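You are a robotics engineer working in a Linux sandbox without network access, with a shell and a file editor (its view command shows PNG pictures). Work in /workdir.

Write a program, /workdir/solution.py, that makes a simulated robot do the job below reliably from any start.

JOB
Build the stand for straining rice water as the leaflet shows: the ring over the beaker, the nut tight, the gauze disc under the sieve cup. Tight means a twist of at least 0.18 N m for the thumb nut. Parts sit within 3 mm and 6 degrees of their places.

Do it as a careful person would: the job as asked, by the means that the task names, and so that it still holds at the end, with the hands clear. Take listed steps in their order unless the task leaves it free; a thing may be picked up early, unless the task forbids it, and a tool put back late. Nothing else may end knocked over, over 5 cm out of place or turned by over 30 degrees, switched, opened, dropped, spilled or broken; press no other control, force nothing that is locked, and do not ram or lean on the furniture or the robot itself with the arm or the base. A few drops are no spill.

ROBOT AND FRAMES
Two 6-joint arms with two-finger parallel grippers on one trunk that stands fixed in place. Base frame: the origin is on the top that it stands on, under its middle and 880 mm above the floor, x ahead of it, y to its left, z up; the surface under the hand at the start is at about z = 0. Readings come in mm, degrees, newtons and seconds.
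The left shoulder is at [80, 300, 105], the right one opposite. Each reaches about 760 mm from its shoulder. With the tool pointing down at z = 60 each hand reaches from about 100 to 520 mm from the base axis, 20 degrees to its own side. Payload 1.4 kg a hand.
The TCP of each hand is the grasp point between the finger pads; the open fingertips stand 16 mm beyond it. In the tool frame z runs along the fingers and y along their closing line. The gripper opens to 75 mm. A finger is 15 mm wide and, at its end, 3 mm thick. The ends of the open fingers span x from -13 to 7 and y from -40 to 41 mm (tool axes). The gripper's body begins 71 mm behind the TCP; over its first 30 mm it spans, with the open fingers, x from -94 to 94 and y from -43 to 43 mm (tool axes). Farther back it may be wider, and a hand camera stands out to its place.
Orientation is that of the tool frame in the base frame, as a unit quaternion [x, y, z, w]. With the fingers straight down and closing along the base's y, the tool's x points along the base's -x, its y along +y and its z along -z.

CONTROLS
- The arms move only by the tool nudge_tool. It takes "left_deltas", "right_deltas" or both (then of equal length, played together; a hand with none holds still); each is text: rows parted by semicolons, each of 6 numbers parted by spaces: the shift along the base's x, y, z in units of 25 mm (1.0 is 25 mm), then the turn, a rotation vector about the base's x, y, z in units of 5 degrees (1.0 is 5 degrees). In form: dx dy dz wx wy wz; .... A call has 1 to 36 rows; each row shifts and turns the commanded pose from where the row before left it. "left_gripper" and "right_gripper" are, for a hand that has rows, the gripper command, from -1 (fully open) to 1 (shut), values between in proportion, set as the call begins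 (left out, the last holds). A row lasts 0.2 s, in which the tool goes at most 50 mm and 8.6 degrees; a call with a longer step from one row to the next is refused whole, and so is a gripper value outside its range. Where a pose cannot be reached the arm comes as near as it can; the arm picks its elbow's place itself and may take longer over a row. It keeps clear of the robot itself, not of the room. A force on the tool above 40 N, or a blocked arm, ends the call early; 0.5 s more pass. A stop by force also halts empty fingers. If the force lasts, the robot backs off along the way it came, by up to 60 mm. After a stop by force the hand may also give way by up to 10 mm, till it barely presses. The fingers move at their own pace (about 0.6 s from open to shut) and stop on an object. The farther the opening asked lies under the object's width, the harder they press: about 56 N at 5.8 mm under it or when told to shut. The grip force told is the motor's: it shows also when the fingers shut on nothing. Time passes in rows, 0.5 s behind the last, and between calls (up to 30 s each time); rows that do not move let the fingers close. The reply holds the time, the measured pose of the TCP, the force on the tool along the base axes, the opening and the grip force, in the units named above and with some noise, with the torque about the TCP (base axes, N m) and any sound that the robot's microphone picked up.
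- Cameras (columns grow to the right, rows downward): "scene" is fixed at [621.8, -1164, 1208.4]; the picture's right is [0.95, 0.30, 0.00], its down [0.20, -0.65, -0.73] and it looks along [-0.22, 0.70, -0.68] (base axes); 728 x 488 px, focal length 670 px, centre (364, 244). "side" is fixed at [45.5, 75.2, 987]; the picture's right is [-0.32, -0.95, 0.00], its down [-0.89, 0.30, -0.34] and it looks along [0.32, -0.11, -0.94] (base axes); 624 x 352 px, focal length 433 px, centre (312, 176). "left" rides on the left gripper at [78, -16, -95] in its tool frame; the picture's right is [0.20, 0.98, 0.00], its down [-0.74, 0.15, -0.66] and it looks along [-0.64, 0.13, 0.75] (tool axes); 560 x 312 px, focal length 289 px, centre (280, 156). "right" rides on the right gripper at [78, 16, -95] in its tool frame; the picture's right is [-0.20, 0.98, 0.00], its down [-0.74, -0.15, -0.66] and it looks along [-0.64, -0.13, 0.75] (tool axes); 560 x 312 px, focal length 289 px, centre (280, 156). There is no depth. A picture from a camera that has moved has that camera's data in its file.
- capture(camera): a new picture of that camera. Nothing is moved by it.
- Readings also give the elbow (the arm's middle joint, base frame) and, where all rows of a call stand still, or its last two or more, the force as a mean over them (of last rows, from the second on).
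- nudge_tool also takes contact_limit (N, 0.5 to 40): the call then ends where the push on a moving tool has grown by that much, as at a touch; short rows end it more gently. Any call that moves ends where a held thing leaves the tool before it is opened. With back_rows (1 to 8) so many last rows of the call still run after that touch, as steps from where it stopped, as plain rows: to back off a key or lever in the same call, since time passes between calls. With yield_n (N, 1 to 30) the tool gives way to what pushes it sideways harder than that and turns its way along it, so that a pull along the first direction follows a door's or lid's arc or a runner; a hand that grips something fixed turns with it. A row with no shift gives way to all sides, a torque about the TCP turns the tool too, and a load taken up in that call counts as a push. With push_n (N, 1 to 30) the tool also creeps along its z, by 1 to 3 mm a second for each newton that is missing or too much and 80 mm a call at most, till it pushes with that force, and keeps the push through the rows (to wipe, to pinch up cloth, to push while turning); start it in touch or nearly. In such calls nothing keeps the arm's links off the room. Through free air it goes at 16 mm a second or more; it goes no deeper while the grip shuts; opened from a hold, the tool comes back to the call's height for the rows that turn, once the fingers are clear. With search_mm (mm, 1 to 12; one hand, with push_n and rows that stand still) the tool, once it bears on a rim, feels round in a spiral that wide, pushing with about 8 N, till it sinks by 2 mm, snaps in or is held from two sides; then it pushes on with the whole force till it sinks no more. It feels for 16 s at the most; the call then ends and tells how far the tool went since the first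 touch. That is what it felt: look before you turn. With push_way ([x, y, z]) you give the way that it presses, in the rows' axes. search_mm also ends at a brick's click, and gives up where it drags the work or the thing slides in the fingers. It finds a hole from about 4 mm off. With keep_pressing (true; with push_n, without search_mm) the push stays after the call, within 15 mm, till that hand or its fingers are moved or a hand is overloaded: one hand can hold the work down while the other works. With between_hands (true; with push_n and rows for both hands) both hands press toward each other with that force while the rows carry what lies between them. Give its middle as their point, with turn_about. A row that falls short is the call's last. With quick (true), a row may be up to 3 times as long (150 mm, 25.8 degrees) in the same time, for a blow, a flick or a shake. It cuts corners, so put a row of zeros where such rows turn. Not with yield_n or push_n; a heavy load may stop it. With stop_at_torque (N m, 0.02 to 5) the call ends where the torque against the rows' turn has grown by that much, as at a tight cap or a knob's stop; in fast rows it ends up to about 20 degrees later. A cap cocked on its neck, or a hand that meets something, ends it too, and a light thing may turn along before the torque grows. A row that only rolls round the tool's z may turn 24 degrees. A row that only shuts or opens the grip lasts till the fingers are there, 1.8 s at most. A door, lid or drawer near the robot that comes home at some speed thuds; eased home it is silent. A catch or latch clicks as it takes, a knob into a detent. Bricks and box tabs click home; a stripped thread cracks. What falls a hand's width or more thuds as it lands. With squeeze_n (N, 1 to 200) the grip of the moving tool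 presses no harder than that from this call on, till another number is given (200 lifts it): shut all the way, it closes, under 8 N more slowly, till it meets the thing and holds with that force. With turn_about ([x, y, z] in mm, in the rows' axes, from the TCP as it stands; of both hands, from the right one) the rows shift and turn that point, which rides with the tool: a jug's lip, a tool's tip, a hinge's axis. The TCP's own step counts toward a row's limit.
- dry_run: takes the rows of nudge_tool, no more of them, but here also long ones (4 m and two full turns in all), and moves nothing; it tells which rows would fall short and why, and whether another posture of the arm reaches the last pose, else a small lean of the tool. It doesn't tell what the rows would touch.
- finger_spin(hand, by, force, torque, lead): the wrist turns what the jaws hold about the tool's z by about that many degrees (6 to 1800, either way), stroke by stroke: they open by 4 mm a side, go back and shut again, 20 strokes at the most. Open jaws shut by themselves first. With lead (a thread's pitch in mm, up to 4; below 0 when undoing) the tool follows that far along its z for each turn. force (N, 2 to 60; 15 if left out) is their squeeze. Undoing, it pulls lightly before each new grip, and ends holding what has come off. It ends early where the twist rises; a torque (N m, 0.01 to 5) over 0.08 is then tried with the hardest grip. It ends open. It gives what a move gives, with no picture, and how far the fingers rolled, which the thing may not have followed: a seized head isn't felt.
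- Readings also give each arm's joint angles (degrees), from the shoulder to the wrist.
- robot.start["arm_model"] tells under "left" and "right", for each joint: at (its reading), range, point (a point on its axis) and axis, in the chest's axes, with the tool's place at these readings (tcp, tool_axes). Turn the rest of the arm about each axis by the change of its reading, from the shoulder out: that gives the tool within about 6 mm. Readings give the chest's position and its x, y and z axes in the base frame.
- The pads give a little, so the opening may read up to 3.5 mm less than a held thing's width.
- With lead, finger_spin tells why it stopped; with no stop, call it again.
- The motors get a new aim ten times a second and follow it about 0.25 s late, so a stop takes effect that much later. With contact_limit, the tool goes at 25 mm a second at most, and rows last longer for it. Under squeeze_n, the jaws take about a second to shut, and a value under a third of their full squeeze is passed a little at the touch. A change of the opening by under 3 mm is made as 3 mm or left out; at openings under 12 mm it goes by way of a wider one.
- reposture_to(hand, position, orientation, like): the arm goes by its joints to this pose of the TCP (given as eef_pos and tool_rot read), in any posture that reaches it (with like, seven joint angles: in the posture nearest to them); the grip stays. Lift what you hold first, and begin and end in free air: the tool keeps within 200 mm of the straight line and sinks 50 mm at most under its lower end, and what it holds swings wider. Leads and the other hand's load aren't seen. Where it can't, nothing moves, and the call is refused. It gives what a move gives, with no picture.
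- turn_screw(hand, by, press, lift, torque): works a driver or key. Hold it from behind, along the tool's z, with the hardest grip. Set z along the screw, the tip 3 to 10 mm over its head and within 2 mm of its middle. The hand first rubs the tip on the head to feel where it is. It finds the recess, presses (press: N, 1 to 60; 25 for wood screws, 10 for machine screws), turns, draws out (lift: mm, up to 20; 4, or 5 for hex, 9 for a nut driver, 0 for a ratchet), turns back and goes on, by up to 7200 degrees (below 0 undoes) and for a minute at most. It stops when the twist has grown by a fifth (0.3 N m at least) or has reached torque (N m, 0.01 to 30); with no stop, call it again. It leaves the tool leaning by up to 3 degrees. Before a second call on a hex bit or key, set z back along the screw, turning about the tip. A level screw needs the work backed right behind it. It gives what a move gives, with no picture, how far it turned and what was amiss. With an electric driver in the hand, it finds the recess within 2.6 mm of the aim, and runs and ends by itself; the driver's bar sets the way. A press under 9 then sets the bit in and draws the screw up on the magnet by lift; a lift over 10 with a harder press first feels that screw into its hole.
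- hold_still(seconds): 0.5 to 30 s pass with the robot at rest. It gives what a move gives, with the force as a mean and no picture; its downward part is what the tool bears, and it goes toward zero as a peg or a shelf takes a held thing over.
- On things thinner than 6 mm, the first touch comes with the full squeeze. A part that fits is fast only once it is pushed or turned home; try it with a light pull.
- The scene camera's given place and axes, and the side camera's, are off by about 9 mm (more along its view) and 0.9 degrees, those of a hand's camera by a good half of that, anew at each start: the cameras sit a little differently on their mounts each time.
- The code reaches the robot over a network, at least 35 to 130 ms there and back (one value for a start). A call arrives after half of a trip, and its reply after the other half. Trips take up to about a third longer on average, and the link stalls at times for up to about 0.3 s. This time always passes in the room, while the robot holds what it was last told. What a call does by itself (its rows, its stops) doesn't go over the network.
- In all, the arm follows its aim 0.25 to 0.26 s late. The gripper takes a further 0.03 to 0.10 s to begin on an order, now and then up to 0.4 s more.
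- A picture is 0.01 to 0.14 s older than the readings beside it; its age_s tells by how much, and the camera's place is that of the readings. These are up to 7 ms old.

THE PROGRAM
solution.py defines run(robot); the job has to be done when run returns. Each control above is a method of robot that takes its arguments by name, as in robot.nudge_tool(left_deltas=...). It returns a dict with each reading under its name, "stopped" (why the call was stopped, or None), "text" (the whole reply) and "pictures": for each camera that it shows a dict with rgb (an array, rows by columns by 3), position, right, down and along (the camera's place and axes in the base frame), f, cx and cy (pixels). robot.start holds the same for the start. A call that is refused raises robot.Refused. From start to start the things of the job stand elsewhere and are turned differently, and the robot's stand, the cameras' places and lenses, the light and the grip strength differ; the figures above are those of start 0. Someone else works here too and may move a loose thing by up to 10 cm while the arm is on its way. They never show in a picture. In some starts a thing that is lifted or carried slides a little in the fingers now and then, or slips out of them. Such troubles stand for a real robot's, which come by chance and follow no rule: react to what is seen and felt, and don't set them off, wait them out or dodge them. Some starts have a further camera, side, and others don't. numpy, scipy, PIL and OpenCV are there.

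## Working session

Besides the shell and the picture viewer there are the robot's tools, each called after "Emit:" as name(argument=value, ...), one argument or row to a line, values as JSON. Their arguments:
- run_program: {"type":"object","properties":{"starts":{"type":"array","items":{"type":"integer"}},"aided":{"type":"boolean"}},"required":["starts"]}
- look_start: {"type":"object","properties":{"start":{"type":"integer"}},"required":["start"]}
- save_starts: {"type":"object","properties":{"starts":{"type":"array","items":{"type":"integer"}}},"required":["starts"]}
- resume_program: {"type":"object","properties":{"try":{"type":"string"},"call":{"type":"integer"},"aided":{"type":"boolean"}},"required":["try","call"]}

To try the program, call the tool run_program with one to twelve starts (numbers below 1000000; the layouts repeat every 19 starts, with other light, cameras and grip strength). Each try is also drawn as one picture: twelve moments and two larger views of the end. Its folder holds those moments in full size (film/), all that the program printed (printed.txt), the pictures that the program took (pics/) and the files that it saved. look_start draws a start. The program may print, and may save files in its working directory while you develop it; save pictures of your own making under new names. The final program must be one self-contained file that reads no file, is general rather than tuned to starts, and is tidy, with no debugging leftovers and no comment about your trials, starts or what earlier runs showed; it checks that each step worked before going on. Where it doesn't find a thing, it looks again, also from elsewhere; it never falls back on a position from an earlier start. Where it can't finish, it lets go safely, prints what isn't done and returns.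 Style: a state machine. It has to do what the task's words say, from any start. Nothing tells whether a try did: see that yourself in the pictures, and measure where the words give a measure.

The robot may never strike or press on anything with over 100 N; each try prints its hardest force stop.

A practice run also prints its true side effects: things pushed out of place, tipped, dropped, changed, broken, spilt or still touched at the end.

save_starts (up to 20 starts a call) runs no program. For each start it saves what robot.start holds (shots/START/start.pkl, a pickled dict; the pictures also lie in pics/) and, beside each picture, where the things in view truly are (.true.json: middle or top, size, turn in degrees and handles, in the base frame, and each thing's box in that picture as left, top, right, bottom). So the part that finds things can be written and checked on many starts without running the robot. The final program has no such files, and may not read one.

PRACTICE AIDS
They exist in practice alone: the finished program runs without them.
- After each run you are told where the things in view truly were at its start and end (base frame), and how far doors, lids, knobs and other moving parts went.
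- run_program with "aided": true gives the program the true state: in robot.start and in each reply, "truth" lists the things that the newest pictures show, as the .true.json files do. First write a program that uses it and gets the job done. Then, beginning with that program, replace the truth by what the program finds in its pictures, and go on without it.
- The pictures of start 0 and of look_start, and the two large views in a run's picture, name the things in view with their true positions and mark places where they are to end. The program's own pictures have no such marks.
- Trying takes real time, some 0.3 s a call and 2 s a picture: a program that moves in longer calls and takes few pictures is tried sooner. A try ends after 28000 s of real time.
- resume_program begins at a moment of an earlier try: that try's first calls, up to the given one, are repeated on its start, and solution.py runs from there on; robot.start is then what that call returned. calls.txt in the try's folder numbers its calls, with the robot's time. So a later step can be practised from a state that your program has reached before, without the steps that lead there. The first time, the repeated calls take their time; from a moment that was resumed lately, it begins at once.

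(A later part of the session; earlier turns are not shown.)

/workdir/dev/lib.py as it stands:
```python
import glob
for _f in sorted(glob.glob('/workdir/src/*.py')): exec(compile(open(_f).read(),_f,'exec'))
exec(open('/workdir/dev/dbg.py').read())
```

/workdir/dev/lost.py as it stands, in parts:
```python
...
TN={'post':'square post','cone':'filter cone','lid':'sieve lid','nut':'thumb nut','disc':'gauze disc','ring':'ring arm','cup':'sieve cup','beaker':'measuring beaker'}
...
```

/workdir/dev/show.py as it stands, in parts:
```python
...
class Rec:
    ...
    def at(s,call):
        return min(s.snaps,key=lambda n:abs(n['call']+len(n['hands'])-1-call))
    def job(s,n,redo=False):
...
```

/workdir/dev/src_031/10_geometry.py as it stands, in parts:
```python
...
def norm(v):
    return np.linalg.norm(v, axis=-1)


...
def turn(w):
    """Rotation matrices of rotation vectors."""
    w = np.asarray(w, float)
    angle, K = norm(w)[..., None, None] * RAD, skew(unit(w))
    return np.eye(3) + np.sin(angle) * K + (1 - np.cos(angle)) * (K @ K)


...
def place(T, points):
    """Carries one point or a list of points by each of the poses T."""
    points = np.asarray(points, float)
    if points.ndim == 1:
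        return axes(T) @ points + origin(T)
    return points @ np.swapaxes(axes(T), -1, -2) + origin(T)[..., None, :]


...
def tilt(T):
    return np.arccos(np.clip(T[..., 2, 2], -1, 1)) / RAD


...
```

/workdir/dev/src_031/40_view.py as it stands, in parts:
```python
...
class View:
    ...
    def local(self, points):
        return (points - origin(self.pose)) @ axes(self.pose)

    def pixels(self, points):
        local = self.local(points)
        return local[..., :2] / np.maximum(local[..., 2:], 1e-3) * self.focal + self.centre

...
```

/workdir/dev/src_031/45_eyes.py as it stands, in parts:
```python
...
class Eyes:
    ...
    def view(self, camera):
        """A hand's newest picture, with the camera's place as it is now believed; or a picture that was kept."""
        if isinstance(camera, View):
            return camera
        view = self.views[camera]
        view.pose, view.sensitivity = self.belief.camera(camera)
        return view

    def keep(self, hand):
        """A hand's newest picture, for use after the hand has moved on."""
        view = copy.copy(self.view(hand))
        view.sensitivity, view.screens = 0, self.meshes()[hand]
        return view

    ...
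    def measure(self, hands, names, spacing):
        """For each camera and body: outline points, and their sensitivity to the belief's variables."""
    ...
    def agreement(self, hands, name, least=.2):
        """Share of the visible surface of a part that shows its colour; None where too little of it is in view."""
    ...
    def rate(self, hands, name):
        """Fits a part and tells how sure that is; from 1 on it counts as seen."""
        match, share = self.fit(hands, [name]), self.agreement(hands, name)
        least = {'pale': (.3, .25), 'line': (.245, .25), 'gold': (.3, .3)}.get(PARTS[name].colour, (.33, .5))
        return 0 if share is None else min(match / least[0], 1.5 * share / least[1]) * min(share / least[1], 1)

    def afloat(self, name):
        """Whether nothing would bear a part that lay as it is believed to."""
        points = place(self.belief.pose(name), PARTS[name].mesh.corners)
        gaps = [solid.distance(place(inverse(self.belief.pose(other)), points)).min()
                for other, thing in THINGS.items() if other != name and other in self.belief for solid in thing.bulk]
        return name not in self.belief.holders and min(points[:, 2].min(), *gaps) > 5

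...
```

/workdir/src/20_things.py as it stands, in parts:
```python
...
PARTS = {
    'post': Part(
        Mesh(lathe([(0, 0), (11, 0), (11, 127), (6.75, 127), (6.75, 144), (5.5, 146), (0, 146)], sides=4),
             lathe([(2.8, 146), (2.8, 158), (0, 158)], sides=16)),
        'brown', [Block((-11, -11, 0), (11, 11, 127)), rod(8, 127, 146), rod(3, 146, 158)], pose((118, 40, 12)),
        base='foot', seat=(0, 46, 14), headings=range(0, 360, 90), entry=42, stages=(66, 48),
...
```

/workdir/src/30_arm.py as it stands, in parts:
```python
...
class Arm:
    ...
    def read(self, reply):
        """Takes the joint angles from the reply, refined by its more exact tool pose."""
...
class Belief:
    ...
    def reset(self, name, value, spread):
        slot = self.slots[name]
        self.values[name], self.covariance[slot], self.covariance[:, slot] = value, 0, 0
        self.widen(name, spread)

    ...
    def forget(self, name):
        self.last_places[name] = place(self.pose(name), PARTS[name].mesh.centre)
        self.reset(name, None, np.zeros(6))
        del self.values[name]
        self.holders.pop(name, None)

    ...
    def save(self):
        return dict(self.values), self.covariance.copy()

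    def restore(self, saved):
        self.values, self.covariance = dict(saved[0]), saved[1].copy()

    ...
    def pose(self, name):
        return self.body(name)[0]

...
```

```bash
cd /workdir && ./L 032_start64 225 262 230 | grep -v "route\|trim\|jaws" | cut -c1-210 | head -12; echo; ./L 032_start65 216 290 230 | grep -v "jaws\|== lift\|== recover" | sed 's/| .*//' | cut -c1-170 | head -52
```

```text
225 == choose ['ring'] t=408.5
225 plan right pitch 25 bearing 12 > 44 
225 == approach ['nut'] t=408.5
228 look r nut True at [126.3 -132.5 11.7 -0.1 -0.2 -2.2] TRUE [125 -132 20] t0 y90.0 err [1.3 -0.5 -0.3] t0 | fix=0.79 nut=0.73(2.4)
231 search nut False [126.3 -132.7 11.7 -0.1 -0.2 -2.1] TRUE [125 -132 20] t0 y90.0 err [1.3 -0.7 -0.3] t0 | nut=0.07(0.1) nut=0.04(0.1) nut=0.10(0.3) nut=0.05(0.1) nut=0.11(0.3) nut=0.05(0.1)
231 look r nut False at [126.3 -132.7 11.7 -0.1 -0.2 -2.1] TRUE [125 -132 20] t0 y90.0 err [1.3 -0.7 -0.3] t0 | 
231 == choose ['nut'] t=419.7
231 == seek ['nut'] t=419.7
233 look r None None | fix=0.41
238 look r None None | fix=0.32 fix=0.32
238 search nut True [125 -132.5 12.6 0.6 1 0.3] TRUE [125 -132 20] t0 y90.0 err [0.2 -0.6 0.6] t1 | nut=0.26(0.9) nut=0.26(0.9) nut=0.27(0.9) nut=0.26(0.9) nut=0.26(0.9) nut=0.28(0.9)
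241 look r None None | fix=0.41

217 STOPPED stopped in row 8 (left hand): the held thing left the tool; the commanded pose is now the measured one
220 line l off [0.3 -0.1 3 -0.6 -0.2 0.2] F [0.4 0.7 -1.4] w 48.3
222 == seek ['nut'] t=411.9
222 route l 2 to [-150 303 200] [0 -32 110 78 90 0]
224 route r 2 to [-133 -102 169] [43 6 88 82 92 26]
227 look r None None 
227 route r 2 to [-188 -379 200] [-30 -32 110 78 90 0]
229 route l 2 to [-142 -22 153] [61 19 75 72 94 17]
232 look l None None 
232 search nut True [-38.5 -82.9 15.5 -5.3 20.2 18.6] TRUE [-36 -81 27] t145 y-159.0 err [0 -0.7 -4.1] t21 
232 route l 2 to [-150 303 200] [0 -32 110 78 90 0]
234 route r 2 to [-53 -197 156] [20 3 92 79 76 -70]
237 look r None None 
237 route r 2 to [-188 -379 200] [-30 -32 110 78 90 0]
239 route l 2 to [-87 30 158] [49 16 78 73 84 -24]
242 look l None None 
242 search nut True [-38.4 -82.9 15.4 -7.2 18.6 17.8] TRUE [-36 -81 27] t145 y-159.0 err [0 -0.6 -4] t20 
242 == choose ['nut'] t=472.9
242 plan right pitch 55 bearing 61 > 60 
242 == approach ['nut'] t=472.9
242 route l 2 to [-150 303 200] [0 -32 110 78 90 0]
244 route r 2 to [-48 -127 147] [20 -3 106 52 58 -32]
247 look r nut None at [-38.3 -83 15.4 -7.2 18.6 17.7] TRUE [-36 -81 27] t145 y-159.0 err [0 -0.6 -4.1] t20 
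247 route r 2 to [-41 -101 72] [24 2 119 32 60 -28]
250 look r nut True at [-39 -83 15.3 -7.3 18 18.1] TRUE [-36 -81 27] t145 y-159.0 err [-0.7 -0.6 -4.1] t19 
250 search nut True [-39.4 -72.6 25.9 57.5 76 -57.5] TRUE [-36 -81 27] t145 y-159.0 err [-1.2 0.7 -1.1] t90 
250 == choose ['nut'] t=507.7
250 plan right pitch 70 bearing -74 > 45 
250 == approach ['nut'] t=507.7
250 route r 6 to [-41 -95 75] [20 4 120 41 71 93]
252 look r nut True at [-38.6 -69.2 25.7 57.8 72 -61.2] TRUE [-36 -81 27] t145 y-159.0 err [-0.9 4 -0.8] t87 
252 search nut True [-35.6 -82.3 12 0 0 0.3] TRUE [-36 -81 27] t145 y-159.0 err [0.4 -1.3 -7] t0 
252 == choose ['nut'] t=536.2
252 plan right pitch 35 bearing 45 > 45 
252 == approach ['nut'] t=536.2
252 route r 5 to [-49 -96 70] [34 -4 125 25 83 -10]
255 look r nut True at [-35.4 -80.5 13 -0.8 -1.9 1] TRUE [-36 -81 27] t145 y-159.0 err [0.3 0.6 -6] t2 
255 search nut True [-33.1 -79.2 16.1 0.8 -9 0.8] TRUE [-36 -81 27] t145 y-159.0 err [1.6 1.7 -3] t9 
255 == grasp ['nut'] t=553.4
259 line r off [0.3 0.8 -0.6 0 0 0.1] F [1 -0.7 0.7] w 49.6
259 trim True 0 [0.2 0.8 -0.6 0 0 0.1]
260 search nut True [-36.4 -72.2 25.7 73 66.8 -73.1] TRUE [-36 -81 27] t145 y-159.0 err [-1.1 0.8 -1.3] t90 
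260 look r nut True at [-36.4 -72.2 25.7 73 66.8 -73.1] TRUE [-36 -81 27] t145 y-159.0 err [-1.1 0.8 -1.3] t90 
265 line r off [0.9 0.9 -0.7 0 -0.3 -0.2] F [0.6 0.8 -1.5] w 49.6
267 == choose ['nut'] t=584.0
267 plan left pitch 90 bearing -95 > 0 STOP [-208 70 13.8 0 90 0]
267 == approach ['nut'] t=584.0
267 route r 3 to [-188 -379 200] [-30 -32 110 78 90 0]
269 route l 6 to [-45 -82 76] [61 50 45 77 102 -34]
272 search nut True [-36.2 -71.1 12.1 -0.1 -0.1 0.3] TRUE [-38 -69 27] t144 y-121.0 err [1.8 -2.1 -6.9] t0 
272 look l nut True at [-36.2 -71.1 12.1 -0.1 -0.1 0.3] TRUE [-38 -69 27] t144 y-121.0 err [1.7 -2.1 -6.9] t0 
272 search nut True [-35.9 -69.8 14.9 -0.7 -5 -0.2] TRUE [-38 -69 27] t144 y-121.0 err [1.4 -0.7 -4.2] t5 
```

```bash
cd /workdir && export OMP_NUM_THREADS=1 OPENBLAS_NUM_THREADS=1; ./L 032_start65 273 287 230 | grep -v "jaws\|== lift\|== recover" | sed 's/| .*//' | cut -c1-190 | head -20; python3 dev/show.py 032_start65 plain zoom=nut 227r 232l 237r 242l 250r 255r 272l 284l; cat dev/lost2.py
```

```text
275 look l nut True at [-35.4 -70.4 12.6 -0.9 -2.1 1.5] TRUE [-38 -69 27] t144 y-121.0 err [2.3 -1.3 -6.4] t2 
275 search nut False [-35.4 -70.4 12.6 -0.9 -2.1 1.5] TRUE [-38 -69 27] t144 y-121.0 err [2.3 -1.3 -6.4] t2 
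275 == grasp ['nut'] t=633.9
279 line l off [-0.1 -0.3 1.4 -0.3 0 0] F [-0.1 -0.3 1.2] w 46.9
279 trim True 0 [-0.1 -0.3 1.4 -0.3 0 0]
280 look l nut True at [-35.3 -70.8 12.8 -0.8 -2.3 2.2] TRUE [-38 -69 27] t144 y-121.0 err [2.4 -1.7 -6.2] t2 
281 line l off [0.4 0.8 1.3 -0.1 -0.2 0.2] F [0.6 -0.2 1.3] w 46.9
281 trim True 0 [0.5 0.8 1.3 -0.1 -0.2 0.2]
284 line l off [0 1.4 -2.3 0.1 -0.1 0.1] F [-0.6 -0.1 -1.7] w 26.8
285 look l nut True misfit [-55.4 -112.8 -133.2 -9.8 -35.3 30.2] slip [-2 -0.1 -3.1 0.7 -33.2 0.4] TRUE [-39 -67 49] t144 y-121.0 err [-0.6 -0.7 -2.5] t36 
285 == carry ['nut'] t=649.3
286 look l nut True misfit [-55.2 -112.7 -132.1 -10 -35.3 30] slip [-2 -0.2 -3.1 0.9 -33.2 0.4] TRUE [-38 -67 50] t144 y-121.0 err [-1.4 -0.7 -2.5] t36 
286 == carry ['nut'] t=649.3
287 look l nut True misfit [-54.4 -112.8 -131.1 -10.3 -35.4 30.4] slip [-2 -0.2 -3.1 0.7 -33.2 0.1] TRUE [-38 -67 51] t144 y-121.0 err [-0.5 -0.9 -2.5] t36 
287 == carry ['nut'] t=649.3
"""lost2.py RUN NAME CALL...: searches for a lost part in the looks at these calls, as seek does at the seat; saves it"""
exec(open("/workdir/dev/lost.py").read().rsplit("if __name__",1)[0])
run,name,*calls=sys.argv[1:]; R=Rec(run); kept=[]
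for c in calls:
    n=R.at(int(c)); j=R.job(n)
    if name in j.belief: j.belief.forget(name)
    kept.append(j.eyes.keep(n['hands'][0]))
t=n['truth'][TN[name]]; B=np.array(n['truth']['strainer parts board']['centre'])*[1,1,0]; c=np.array(t['centre'])-B; seat=j.seat(name); t0=time.time()
j.eyes.search(kept,name,c,[seat,*seat@PARTS[name].mishaps()] if norm(c-origin(seat))<70 else [seat],leaning=True)
print(run,name,c,t['tilt'],score(j,name,c,t['tilt']),name in j.belief and (place(j.belief.pose(name),PARTS[name].mesh.centre),j.eyes.rate(kept,name)),'%.0fs'%(time.time()-t0))
if name in j.belief: pickle.dump((run,int(calls[0]),name,j.belief.values),open('/workdir/dev/found/%s_%s.pkl'%(run,calls[0]),'wb'))Traceback (most recent call last):
  File "/workdir/dev/show.py", line 43, in <module>
    ims.append(overlay(j,h,zoom,dots='plain' not in A)); labs.append('%s %s %s'%(c,h,n['focus']))
               ~~~~~~~^^^^^^^^^^^^^^^^^^^^^^^^^^^^^^^^
  File "/workdir/dev/show.py", line 29, in overlay
    v.pose=j.belief.camera(h)[0]; px=v.pixels(place(j.belief.pose(zoom),THINGS[zoom].mesh.corners)); px=np.clip(px,0,v.size)
                                                    ~~~~~~~~~~~~~^^^^^^
  File "/workdir/src/30_arm.py", line 232, in pose
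    return self.body(name)[0]
           ~~~~~~~~~^^^^^^
  File "/workdir/src/30_arm.py", line 229, in body
    return self.link(name, self.tool(self.holders[name]) if name in self.holders else None)
           ~~~~~~~~~^^^^^^^^^^^^^^^^^^^^^^^^^^^^^^^^^^^^^^^^^^^^^^^^^^^^^^^^^^^^^^^^^^^^^^^
  File "/workdir/src/30_arm.py", line 200, in link
    T, own = outer @ self.values[name], np.zeros((6, self.size))
                     ~~~~~~~~~~~^^^^^^
KeyError: 'nut'
```

View /workdir/v/a.png

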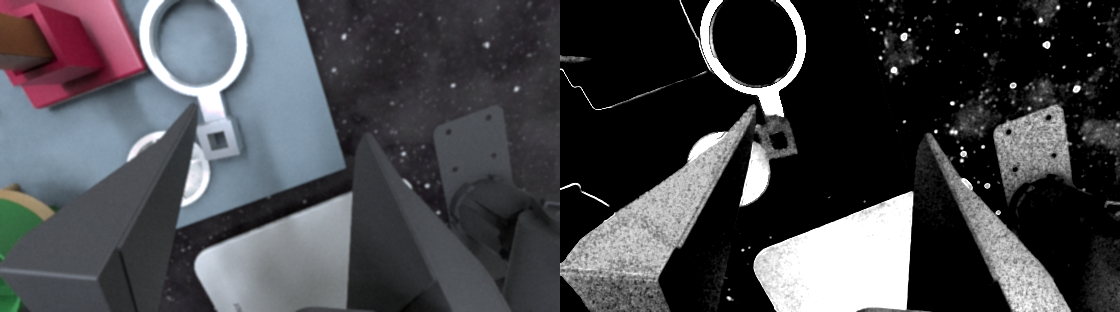

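```bash
cd /workdir && export OMP_NUM_THREADS=1 OPENBLAS_NUM_THREADS=1; cat > dev/zoomat.py <<'E'
"""zoomat.py RUN X,Y,Z R CALL..: raw crops round a board-frame point"""
exec(open("/workdir/dev/lost.py").read().rsplit("if __name__",1)[0])
run,p,r,*calls=sys.argv[1:]; R=Rec(run); p=np.array(p.split(','),float); ims=[]
for c in calls:
    n=R.at(int(c)); j=R.job(n)
    for h in n['hands']:
        j.belief.restore(n['after']); v=j.eyes.view(h); u=v.pixels(p[None])[0]; s=float(r)*v.focal/v.local(p[None])[0,2]; k=150/s
        im=cv2.warpAffine(np.uint8(np.clip(v.raw,0,255)),np.float32([[k,0,150-k*u[0]],[0,k,150-k*u[1]]]),(300,300),flags=cv2.INTER_CUBIC)
        cv2.putText(im,c+h[0],(4,14),0,.5,(255,255,255)); ims.append(im)
while len(ims)%4: ims.append(0*ims[0])
cv2.imwrite('/workdir/v/a.png',np.vstack([np.hstack(ims[i:i+4]) for i in range(0,len(ims),4)])[...,::-1])
E
python3 dev/zoomat.py 032_start65 -36,-78,27 32 227 232 237 242 250 255 272 280; sed -n 1,75p src/40_view.py; cat dev/lost.py
```

```text
# ---------------------------------------------------------------------------------------------------- pictures

# hue, its spread, and the saturations between which a pixel comes to count as that colour
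HUES = {'crimson': (345, 12, .3, .45), 'green': (132, 20, .25, .4), 'yellow': (57, 9, .28, .42),
        'brown': (23, 8, .28, .42), 'gold': (41, 9, .38, .52), 'wood': (32, 9, .18, .3), 'slate': (208, 20, .08, .15)}
FAR = 9999


class View:
    """One picture, with its camera's pose in the board's frame."""

    def __init__(self, picture, balance=(1, 1, 1)):
        self.raw = cv2.GaussianBlur(picture['rgb'].astype(np.float32), (0, 0), .6)
        self.size = np.array(self.raw.shape[1::-1])
        self.focal, self.centre = picture['f'], np.array([picture['cx'], picture['cy']]) - .5
        frame = np.array([picture['right'], picture['down'], picture['along']]).T
        self.pose = pose(picture['position'], Rotation.from_matrix(frame).as_matrix())
        self.sensitivity, self.screens = 0, []      # screens hid things when the picture was taken
        self.balance(balance)

    def balance(self, gains):
        """Takes out a colour cast; what is overexposed stays as white as it can be."""
        self.image, self.tints = self.raw * np.float32(gains), {}
        self.image += ramp(self.raw, 238, 251) * (self.image.max(2, keepdims=True) - self.image)
        self.hsv = cv2.cvtColor(self.image / 255, cv2.COLOR_RGB2HSV)

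    def tint(self, colour):
        """How well each pixel fits a colour, from 0 to 1."""
        if colour not in self.tints:
            hue, saturation, value = cv2.split(self.hsv)
            if colour in HUES:
                middle, spread, low, high = HUES[colour]
                fit = ramp(abs(wrap(hue - middle)), 2.2 * spread, spread) * ramp(saturation, low, high)
                fit *= ramp(value, .18, .28) if colour == 'slate' else ramp(value, .05, .1)
            elif colour == 'pale':
                fit = ramp(saturation, .2, .12) * (1 - self.tint('slate')) * ramp(value, .22, .36)
            elif colour == 'clear':
                fit = np.full_like(value, .6)
            elif colour == 'dark':
                fit = ramp(saturation, .35, .2) * ramp(value, .55, .35)
            else:
                blue = self.image[..., 2] - self.image[..., 0]
                dent = cv2.morphologyEx(self.image[..., 0], cv2.MORPH_BLACKHAT, np.ones((5, 5), np.uint8))
                fit = ramp(dent / (self.image[..., 0] + dent + 15), .025, .11) * ramp(blue / (value * 255 + 10), .1, .25)
            self.tints[colour] = fit.astype(np.float32)
        return self.tints[colour]

    def local(self, points):
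        return (points - origin(self.pose)) @ axes(self.pose)

    def pixels(self, points):
        local = self.local(points)
        return local[..., :2] / np.maximum(local[..., 2:], 1e-3) * self.focal + self.centre

    def holds(self, pixels, margin=3):
        return ((pixels > margin) & (pixels < self.size - 1 - margin)).all(-1)

    def sample(self, image, pixels):
        maps = np.clip(pixels, -9, 9999).astype(np.float32)
        return cv2.remap(image, maps[..., 0], maps[..., 1], cv2.INTER_LINEAR, borderMode=cv2.BORDER_REPLICATE)

    def may_show(self, mesh, T):
        local = self.local(place(T, mesh.centre))
        slope = self.size / 2 / self.focal
        return ((abs(local[:2]) - slope * local[2]) / np.hypot(1, slope) < mesh.radius).all()

    def depths(self, bodies, pixels):
        """Depth of the nearest of the bodies (mesh, pose) at each pixel."""
        rays = np.c_[(pixels - self.centre) / self.focal, np.ones(len(pixels))]
        nearest = np.full(len(rays), np.inf)
        for mesh, T in bodies + self.screens:
            if not self.may_show(mesh, T):
                continue
"""lost.py [RUN...]: replays the search for dropped parts on the first pictures that showed their place"""
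exec(open('/workdir/dev/show.py').read().split("if __name__")[0])
import re,time
np.set_printoptions(precision=1,suppress=True,linewidth=200)
TN={'post':'square post','cone':'filter cone','lid':'sieve lid','nut':'thumb nut','disc':'gauze disc','ring':'ring arm','cup':'sieve cup','beaker':'measuring beaker'}
def cases(run):
    log=open(find(run)+'/log.txt').read().splitlines(); R=None
    for i,l in enumerate(log):
        if ' DROP ' in l or 'left the tool' in l:
            call=int(l.split()[0]); name=next(re.search(r"== recover \['(\w+)",m)[1] for m in log[i:] if '== recover' in m)
            end=next((int(m.split()[0]) for m in log[i:] if '== grasp' in m),10**6); R=R or Rec(run)
            hand='left' if 'left_deltas' in R.calls[call][1] else 'right'
            snaps=[n for n in R.snaps if call<n['call']<=end]; true=None; kept=[]; j=None
            for n in snaps:
                t=n['truth'].get(TN[name])
                if t and t['call']>call: true=t; B=np.array(n['truth']['strainer parts board']['centre'])*[1,1,0]; break
            if not true: continue
            c=np.array(true['centre'])-B
            for n in snaps[:10]:
                k=R.job(n)
                if name in k.belief: k.belief.forget(name)
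                v=k.eyes.keep(n['hands'][0]); px=v.pixels(c[None])
                if v.holds(px,25)[0] and v.depths(k.eyes.bodies(name,'board',*HANDS),px)[0]>v.local(c)[2]-10: kept.append(v); j=k
                if len(kept)==VIEWS: break
            if j: yield run,call,name,j,kept,np.array(R.calls[call][2][hand+'_eef_pos'])-B,c,true['tilt']
VIEWS=int(os.environ.get('VIEWS',2))
def score(j,name,c,t):
    if name not in j.belief: return 'NONE'
    T=j.belief.pose(name); e=norm(place(T,PARTS[name].mesh.centre)-c)
    return ('ok ' if e<5 and abs(tilt(T)-t)<8 else 'BAD')+' e%.0f t%.0f'%(e,tilt(T))
if __name__=='__main__':
    for run in sys.argv[1:]:
        for run,call,name,j,kept,near,c,t in cases(run):
            if os.environ.get('ONLY',name)!=name: continue
            t0=time.time(); j.eyes.search(kept,name,near,[j.seat(name)],leaning=True)
            print(run,call,name,'views',len(kept),'true',c,t,'=>',score(j,name,c,t),'%.0fs'%(time.time()-t0),flush=True)
```

View /workdir/v/a.png

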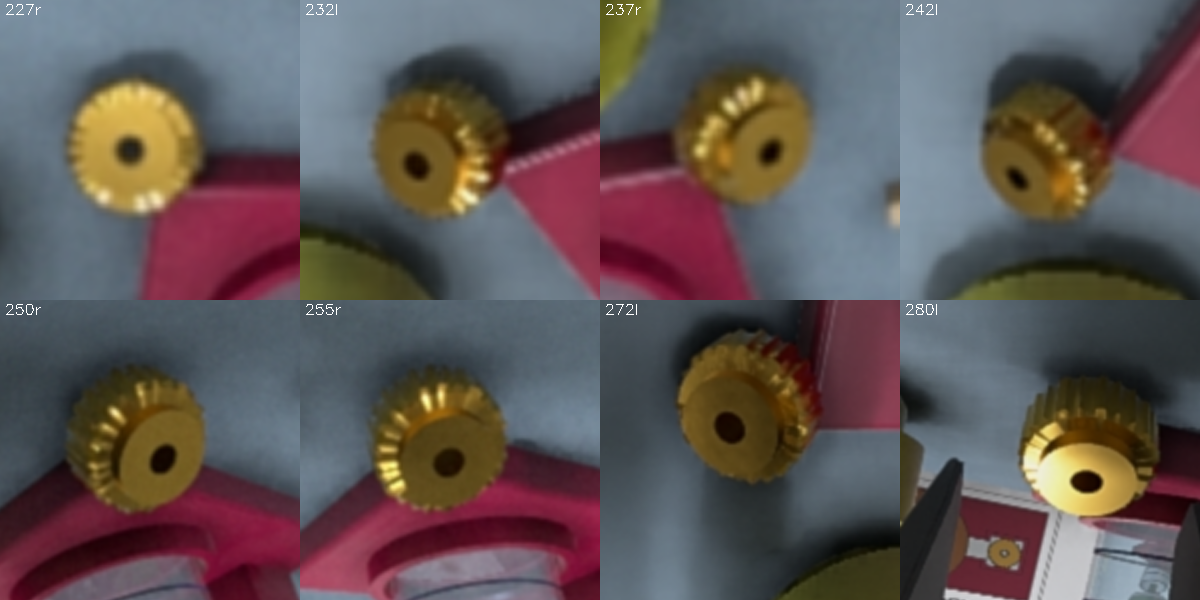

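```bash
cd /workdir && export OMP_NUM_THREADS=1 OPENBLAS_NUM_THREADS=1; sed -n 75,167p src/40_view.py; cat > /tmp/t.py <<'E'
exec(open("/workdir/dev/lost.py").read().rsplit("if __name__",1)[0])
R=Rec('032_start65'); name='nut'; c=np.array([-36,-81,27.])
for calls in ((227,232),(227,232,237,242),(250,),(255,)):
    kept=[]
    for k in calls:
        n=R.at(k); j=R.job(n); j.belief.restore(n['after'])
        if name in j.belief: j.belief.forget(name)
        kept.append(j.eyes.keep(n['hands'][0]))
    out=[]; before=j.belief.save()
    for t in(0,20,40,90,125,145,160,180):
        best=(0,)
        for y in range(0,360,30) if t%180 else [0]:
            j.belief.restore(before); Rm=turn(y*Z)@turn(t*Y); j.belief.reset(name,pose(c-Rm@(8*Z),Rm),[4,4,4,8,8,8]); r=j.eyes.rate(kept,name); L=sum(len(s) for _,_,s in j.eyes.measure(kept,[name],4)); T=j.belief.pose(name)
            best=max(best,(round(r*L**.6,1),round(r,2),L,int(tilt(T)),j.eyes.afloat(name)))
        out.append(' '.join(map(str,best)))
    print(calls,' | '.join(out))
E
python3 /tmp/t.py
```

```text
                continue
            M = inverse(self.pose) @ T
            quads, normals = place(M, mesh.corners)[mesh.quads], mesh.normals @ axes(M).T
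            offsets = (normals * place(M, mesh.middles)).sum(1)
            front = (offsets < 0) & (quads[..., 2].max(1) > 5)
            if not front.any():
                continue
            quads, normals, offsets = quads[front], normals[front], offsets[front]
            flat = quads[..., :2] / np.maximum(quads[..., 2:], 1e-3)
            low, high = flat.min(1), flat.max(1)
            near = np.flatnonzero(((rays[:, :2] >= low.min(0)) & (rays[:, :2] <= high.max(0))).all(1))
            u, v = rays[near, :1], rays[near, 1:2]
            i, j = np.nonzero((u >= low[:, 0]) & (u <= high[:, 0]) & (v >= low[:, 1]) & (v <= high[:, 1]))
            i = near[i]
            inside = ((np.cross(quads, np.roll(quads, -1, 1))[j] * rays[i, None]).sum(2) <= 1e-9).all(1)
            i, j = i[inside], j[inside]
            np.minimum.at(nearest, i, offsets[j] / np.minimum((normals[j] * rays[i]).sum(1), -1e-9))
        return nearest

    def depth_map(self, bodies):
        """Coarse picture of the bodies' depths."""
        depths = self.depths(bodies, grid(range(2, self.size[1], 4), range(2, self.size[0], 4))[:, ::-1])
        return np.float32(np.minimum(depths, FAR)).reshape(self.size[1] // 4, -1).repeat(4, 0).repeat(4, 1)

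    def trace(self, starts, ends, outer, bodies, spacing):
        """Evenly spaced visible points on edges: their places, pixels, picture normals and silhouette flags."""
        reach = norm((starts + ends) / 2 - origin(self.pose))
        lengths = np.minimum(norm(self.pixels(starts) - self.pixels(ends)),
                             1.5 * self.focal * norm(starts - ends) / reach)
        total = np.r_[0, np.cumsum(lengths)]
        marks = np.arange(spacing / 2, total[-1], spacing)
        edge = np.searchsorted(total, marks) - 1
        along = (ends - starts)[edge]
        points = starts[edge] + along * ((marks - total[edge]) / lengths[edge])[:, None]
        pixels, depth = self.pixels(points), self.local(points)[:, 2]
        normals = unit(self.pixels(points + 1e-3 * along) - pixels)[:, ::-1] * [1, -1]
        keep = np.flatnonzero((depth > 20) & self.holds(pixels))
        probes = pixels[keep] + .15 * normals[keep] * outer[edge[keep], None]
        keep = keep[self.depths(bodies, probes) > depth[keep] - 1]
        return points[keep], pixels[keep], normals[keep], outer[edge[keep]]

    def profiles(self, image, pixels, normals, offsets):
        tangents = normals[:, ::-1] * [-1, 1]
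        lines = pixels[:, None] + offsets[:, None] * normals[:, None]
        return sum(self.sample(image, lines + shift * tangents[:, None]) for shift in (-1.2, 0, 1.2)) / 3

    def matches(self, pixels, normals, outer, colour, reach):
        """Offsets along the normals at which the picture shows a fitting edge or line, and their weights."""
        offsets = np.arange(-reach - 3, reach + 3.1, .5)
        if colour == 'line':
            red = self.profiles(self.image[..., 0], pixels, normals, offsets)
            strength = np.minimum(red[:, :-8], red[:, 8:]) - red[:, 4:-4]
            strength = 200 * np.maximum(strength, 0) / (red[:, 4:-4] + 40)
            weight = self.profiles(self.tint('line'), pixels, normals, offsets)[:, 4:-4] * .8 + .2
        else:
            rgb = self.profiles(self.image, pixels, normals, offsets)
            strength = norm(rgb[:, 5:-3] - rgb[:, 3:-5])
            tint = self.profiles(self.tint(colour), pixels, normals, offsets)
            inside, outside = tint[:, :-8], tint[:, 8:]
            weight = np.where(outer[:, None], (.25 + .75 * inside) * (1 - .4 * outside),
                              .1 + .6 * np.maximum(inside, outside))
        left, middle, right = strength[:, :-2], strength[:, 1:-1], strength[:, 2:]
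        shift = .25 * (left - right) / np.minimum(left - 2 * middle + right, -1e-6)
        score = ((middle > left) & (middle >= right)) * weight[:, 1:-1] * middle ** 2 / (middle ** 2 + 64)
        best = np.argsort(-score, 1)[:, :int(min(8, 2 + reach / 4))]
        return np.take_along_axis(offsets[5:-5] + np.clip(shift, -1, 1), best, 1), np.take_along_axis(score, best, 1)

    def slopes(self, points, normals):
        """How far the points move along their picture normals for a twist of their body."""
        local = self.local(points)
        push = np.c_[normals, -(normals * local[:, :2]).sum(1) / local[:, 2]] * (self.focal / local[:, 2:])
        push = push @ axes(self.pose).T
        return np.c_[push, np.cross(points, push)]


def robust_fit(slopes, offsets, weights, mean, starts, scales, gain=.15):
    """Linear fit to ambiguous matches under a unit normal prior, from many starts: solution and information."""
    size = len(mean)
    x = mean + np.random.default_rng(0).normal(size=(starts, size))
    x[0] = 0
    products = (slopes[:, :, None] * slopes[:, None]).reshape(len(slopes), -1)
    for scale in scales:
        misses = offsets - (x @ slopes.T)[..., None]
        fits = weights * np.exp(-.5 * (misses / scale) ** 2)
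        total = fits.sum(2)
        trust = total / (total + .2) * gain / scale ** 2
        pull = (trust * (fits * misses).sum(2) / (total + 1e-9)) @ slopes + mean - x
        information = (trust @ products).reshape(-1, size, size) + np.eye(size)
        x = x + np.linalg.solve(information, pull[..., None])[..., 0]
    misses = offsets - (x @ slopes.T)[..., None]
    fits = (weights * np.exp(-.5 * (misses / max(scales[-1], 1)) ** 2)).max(2)
    best = np.argmax(2 * gain * fits.sum(1) - .5 * ((x - mean) ** 2).sum(1))
    return x[best], information[best]
(227, 232) 36.5 1.44 220 1 False | 50.4 1.92 231 35 False | 50.1 1.92 229 39 False | 41.7 1.66 216 88 False | 60.1 1.89 319 141 False | 60.5 1.9 320 142 False | 61.1 1.91 322 144 False | 43.9 1.45 295 176 False
(227, 232, 237, 242) 61.8 1.6 443 9 False | 74.3 1.89 453 33 False | 74.0 1.89 452 36 False | 60.3 1.47 485 95 False | 88.5 1.91 599 143 False | 89.0 1.92 600 144 False | 89.2 1.93 598 145 False | 67.7 1.49 575 176 False
(250,) 19.9 0.88 180 6 False | 26.7 1.21 173 22 False | 35.4 1.58 177 36 False | 30.1 1.12 242 99 False | 47.0 1.75 240 143 False | 48.1 1.79 240 144 False | 47.2 1.77 238 144 False | 26.4 1.04 220 171 False
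(255,) 26.8 1.17 184 9 False | 29.9 1.37 171 18 False | 32.1 1.35 196 35 False | 26.8 0.95 263 90 False | 33.7 1.16 273 135 False | 42.7 1.49 268 145 False | 42.2 1.48 266 145 False | 25.7 1.03 213 174 False
```

```bash
cd /workdir && export OMP_NUM_THREADS=1 OPENBLAS_NUM_THREADS=1; sed -n 1,26p dev/show.py; cat > dev/shares.py <<'E'
"""shares.py RUNS: colour shares of the loose parts that are not in focus, split by whether the belief is right"""
exec(open("/workdir/dev/lost.py").read().rsplit("if __name__",1)[0])
out=[]
for run in sys.argv[2:]:
    R=Rec(run)
    for n in R.snaps:
        if 'after' not in n or n['call']<12: continue
        names=[k for k in n['eyes']['loose'] if k!=n['focus'] and k in n['after'][0] and k not in n['holders'] and k not in('post','cone')]
        if not names: continue
        j=R.job(n); j.belief.restore(n['after']); B=np.array(n['truth']['strainer parts board']['centre'])*[1,1,0]
        for k in names:
            t=n['truth'].get(TN[k]); s=j.eyes.agreement(n['hands'],k,.4)
            if s is not None and t: out.append((run,n['call'],k,float(s),j.eyes.agreement(n['hands'],k,.6) is not None,float(norm(place(j.belief.pose(k),PARTS[k].mesh.centre)-(np.array(t['centre'])-B)))))
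pickle.dump(out,open(sys.argv[1],'wb'))
E
A=$(cd runs; ls -d 031_* ); B=$(cd runs; ls -d 032_*); time (timeout 570 python3 dev/shares.py /tmp/s1.pkl $A & timeout 570 python3 dev/shares.py /tmp/s2.pkl $B; wait); cat > /tmp/t.py <<'E'
import pickle,numpy as np
o=pickle.load(open('/tmp/s1.pkl','rb'))+pickle.load(open('/tmp/s2.pkl','rb'))
for k in('beaker','ring','nut','disc','cup','lid'):
    for full in(True,False):
        s=np.array([x[3] for x in o if x[2]==k and x[5]<8 and x[4]==full])
        if len(s): print(k,full,len(s),np.percentile(s,[0,.5,2,5,20,50]).round(2))
print([(x[0][-2:],x[1],x[2],round(x[3],2),x[4],int(x[5])) for x in o if x[5]>=8][:60])
E
python3 /tmp/t.py
```

```text
"""show.py RUN [redo] [zoom=name] CALL...: overlays of the looks that ended at these calls; redo runs the look anew with the present code"""
import sys,os
exec(open('/workdir/dev/lib.py').read())
from PIL import Image
def find(run):
    return run if os.path.isdir(run) else sorted((glob.glob('/workdir/runs/%s'%run) or glob.glob('/workdir/runs/*%s*'%run)))[-1]
class Rec:
    def __init__(s,run):
        s.run=find(run); s.calls,s.snaps=pickle.load(open(s.run+'/calls.pkl','rb')); s.start=s.calls[0][2]
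        s.pics=sorted([f for f in glob.glob(s.run+'/pics/*.png') if '/000_' not in f],key=lambda f:int(os.path.basename(f).split('_')[0]))
    def capture(s,camera):
        r=dict(s.calls[s.i][2]); r['pictures']={camera:dict(r['pictures'][camera],rgb=np.array(Image.open(s.pics[s.k]).convert('RGB')))}; s.i+=1; s.k+=1
        return r
    def at(s,call):
        return min(s.snaps,key=lambda n:abs(n['call']+len(n['hands'])-1-call))
    def job(s,n,redo=False):
        j=Job(s); s.i,s.k=n['call'],n['shot']
        for h in HANDS: vars(j.arms[h]).update(n['arms'][h])
        vars(j.eyes).update({k:__import__('copy').deepcopy(v) for k,v in n['eyes'].items()}); j.belief.holders=dict(n['holders']); j.belief.seen_at=dict(n['seen_at']); j.belief.restore(n['saved'])
        if redo: j.out=j.eyes.look(n['hands'],n['focus'],*n['args'][0],**n['args'][1])
        else:
            for h in n['hands']: j.eyes.capture(h)
            j.belief.restore(n.get('after',n['saved']))
        return j
def overlay(j,h,zoom=None,size=420,dots=True):
    names=[n for n in THINGS if n in j.belief]+list(HANDS); v=j.eyes.views[h]
beaker True 70 [0.26 0.26 0.27 0.31 0.45 0.57]
ring True 101 [0.41 0.41 0.43 0.43 0.46 0.57]
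ring False 65 [0.32 0.34 0.38 0.39 0.49 0.58]
nut True 232 [0.64 0.66 0.69 0.71 0.76 0.82]
nut False 17 [0.43 0.45 0.5  0.61 0.69 0.84]
disc True 486 [0.69 0.72 0.79 0.83 0.92 0.95]
disc False 41 [0.81 0.83 0.88 0.91 0.93 0.96]
cup True 317 [0.68 0.71 0.76 0.81 0.88 0.93]
cup False 92 [0.64 0.68 0.74 0.77 0.85 0.95]
lid True 196 [0.61 0.62 0.69 0.7  0.74 0.81]
lid False 16 [0.64 0.64 0.65 0.65 0.8  0.9 ]
[('58', 204, 'disc', 0.15, True, 52), ('58', 209, 'disc', 0.09, False, 52), ('58', 524, 'disc', 0.2, True, 52), ('58', 530, 'disc', 0.2, True, 53), ('58', 536, 'disc', 0.2, True, 53), ('58', 543, 'disc', 0.2, True, 53), ('58', 552, 'disc', 0.2, True, 53), ('64', 233, 'cup', 0.23, True, 52), ('64', 238, 'cup', 0.35, False, 52), ('64', 241, 'cup', 0.19, True, 52), ('64', 246, 'cup', 0.38, False, 52), ('64', 249, 'cup', 0.48, False, 52), ('64', 253, 'cup', 0.34, True, 52), ('64', 258, 'cup', 0.0, False, 52), ('64', 274, 'cup', 0.4, True, 52), ('64', 279, 'cup', 0.4, True, 52), ('64', 284, 'cup', 0.32, True, 52), ('64', 289, 'cup', 0.45, True, 52), ('64', 292, 'cup', 0.0, False, 52), ('64', 301, 'cup', 0.0, False, 52), ('64', 306, 'cup', 0.4, True, 52), ('64', 311, 'cup', 0.36, False, 52), ('64', 349, 'cup', 0.36, True, 52), ('64', 354, 'cup', 0.38, True, 52), ('64', 359, 'cup', 0.76, True, 52), ('64', 372, 'cup', 0.78, True, 54), ('64', 391, 'cup', 0.27, True, 53), ('64', 397, 'cup', 0.4, False, 53), ('64', 400, 'cup', 0.21, True, 53), ('64', 406, 'cup', 0.22, True, 53), ('64', 412, 'cup', 0.0, False, 53), ('64', 420, 'cup', 0.0, False, 53), ('64', 433, 'cup', 0.48, True, 53), ('64', 439, 'cup', 0.13, True, 53), ('64', 445, 'cup', 0.39, True, 53), ('64', 450, 'cup', 0.3, True, 53), ('64', 455, 'cup', 0.4, True, 53), ('64', 464, 'cup', 0.4, True, 53), ('64', 469, 'cup', 0.26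, True, 53), ('64', 477, 'cup', 0.0, True, 53)]
real	1m17.244s
user	2m12.415s
sys	0m3.243s
```

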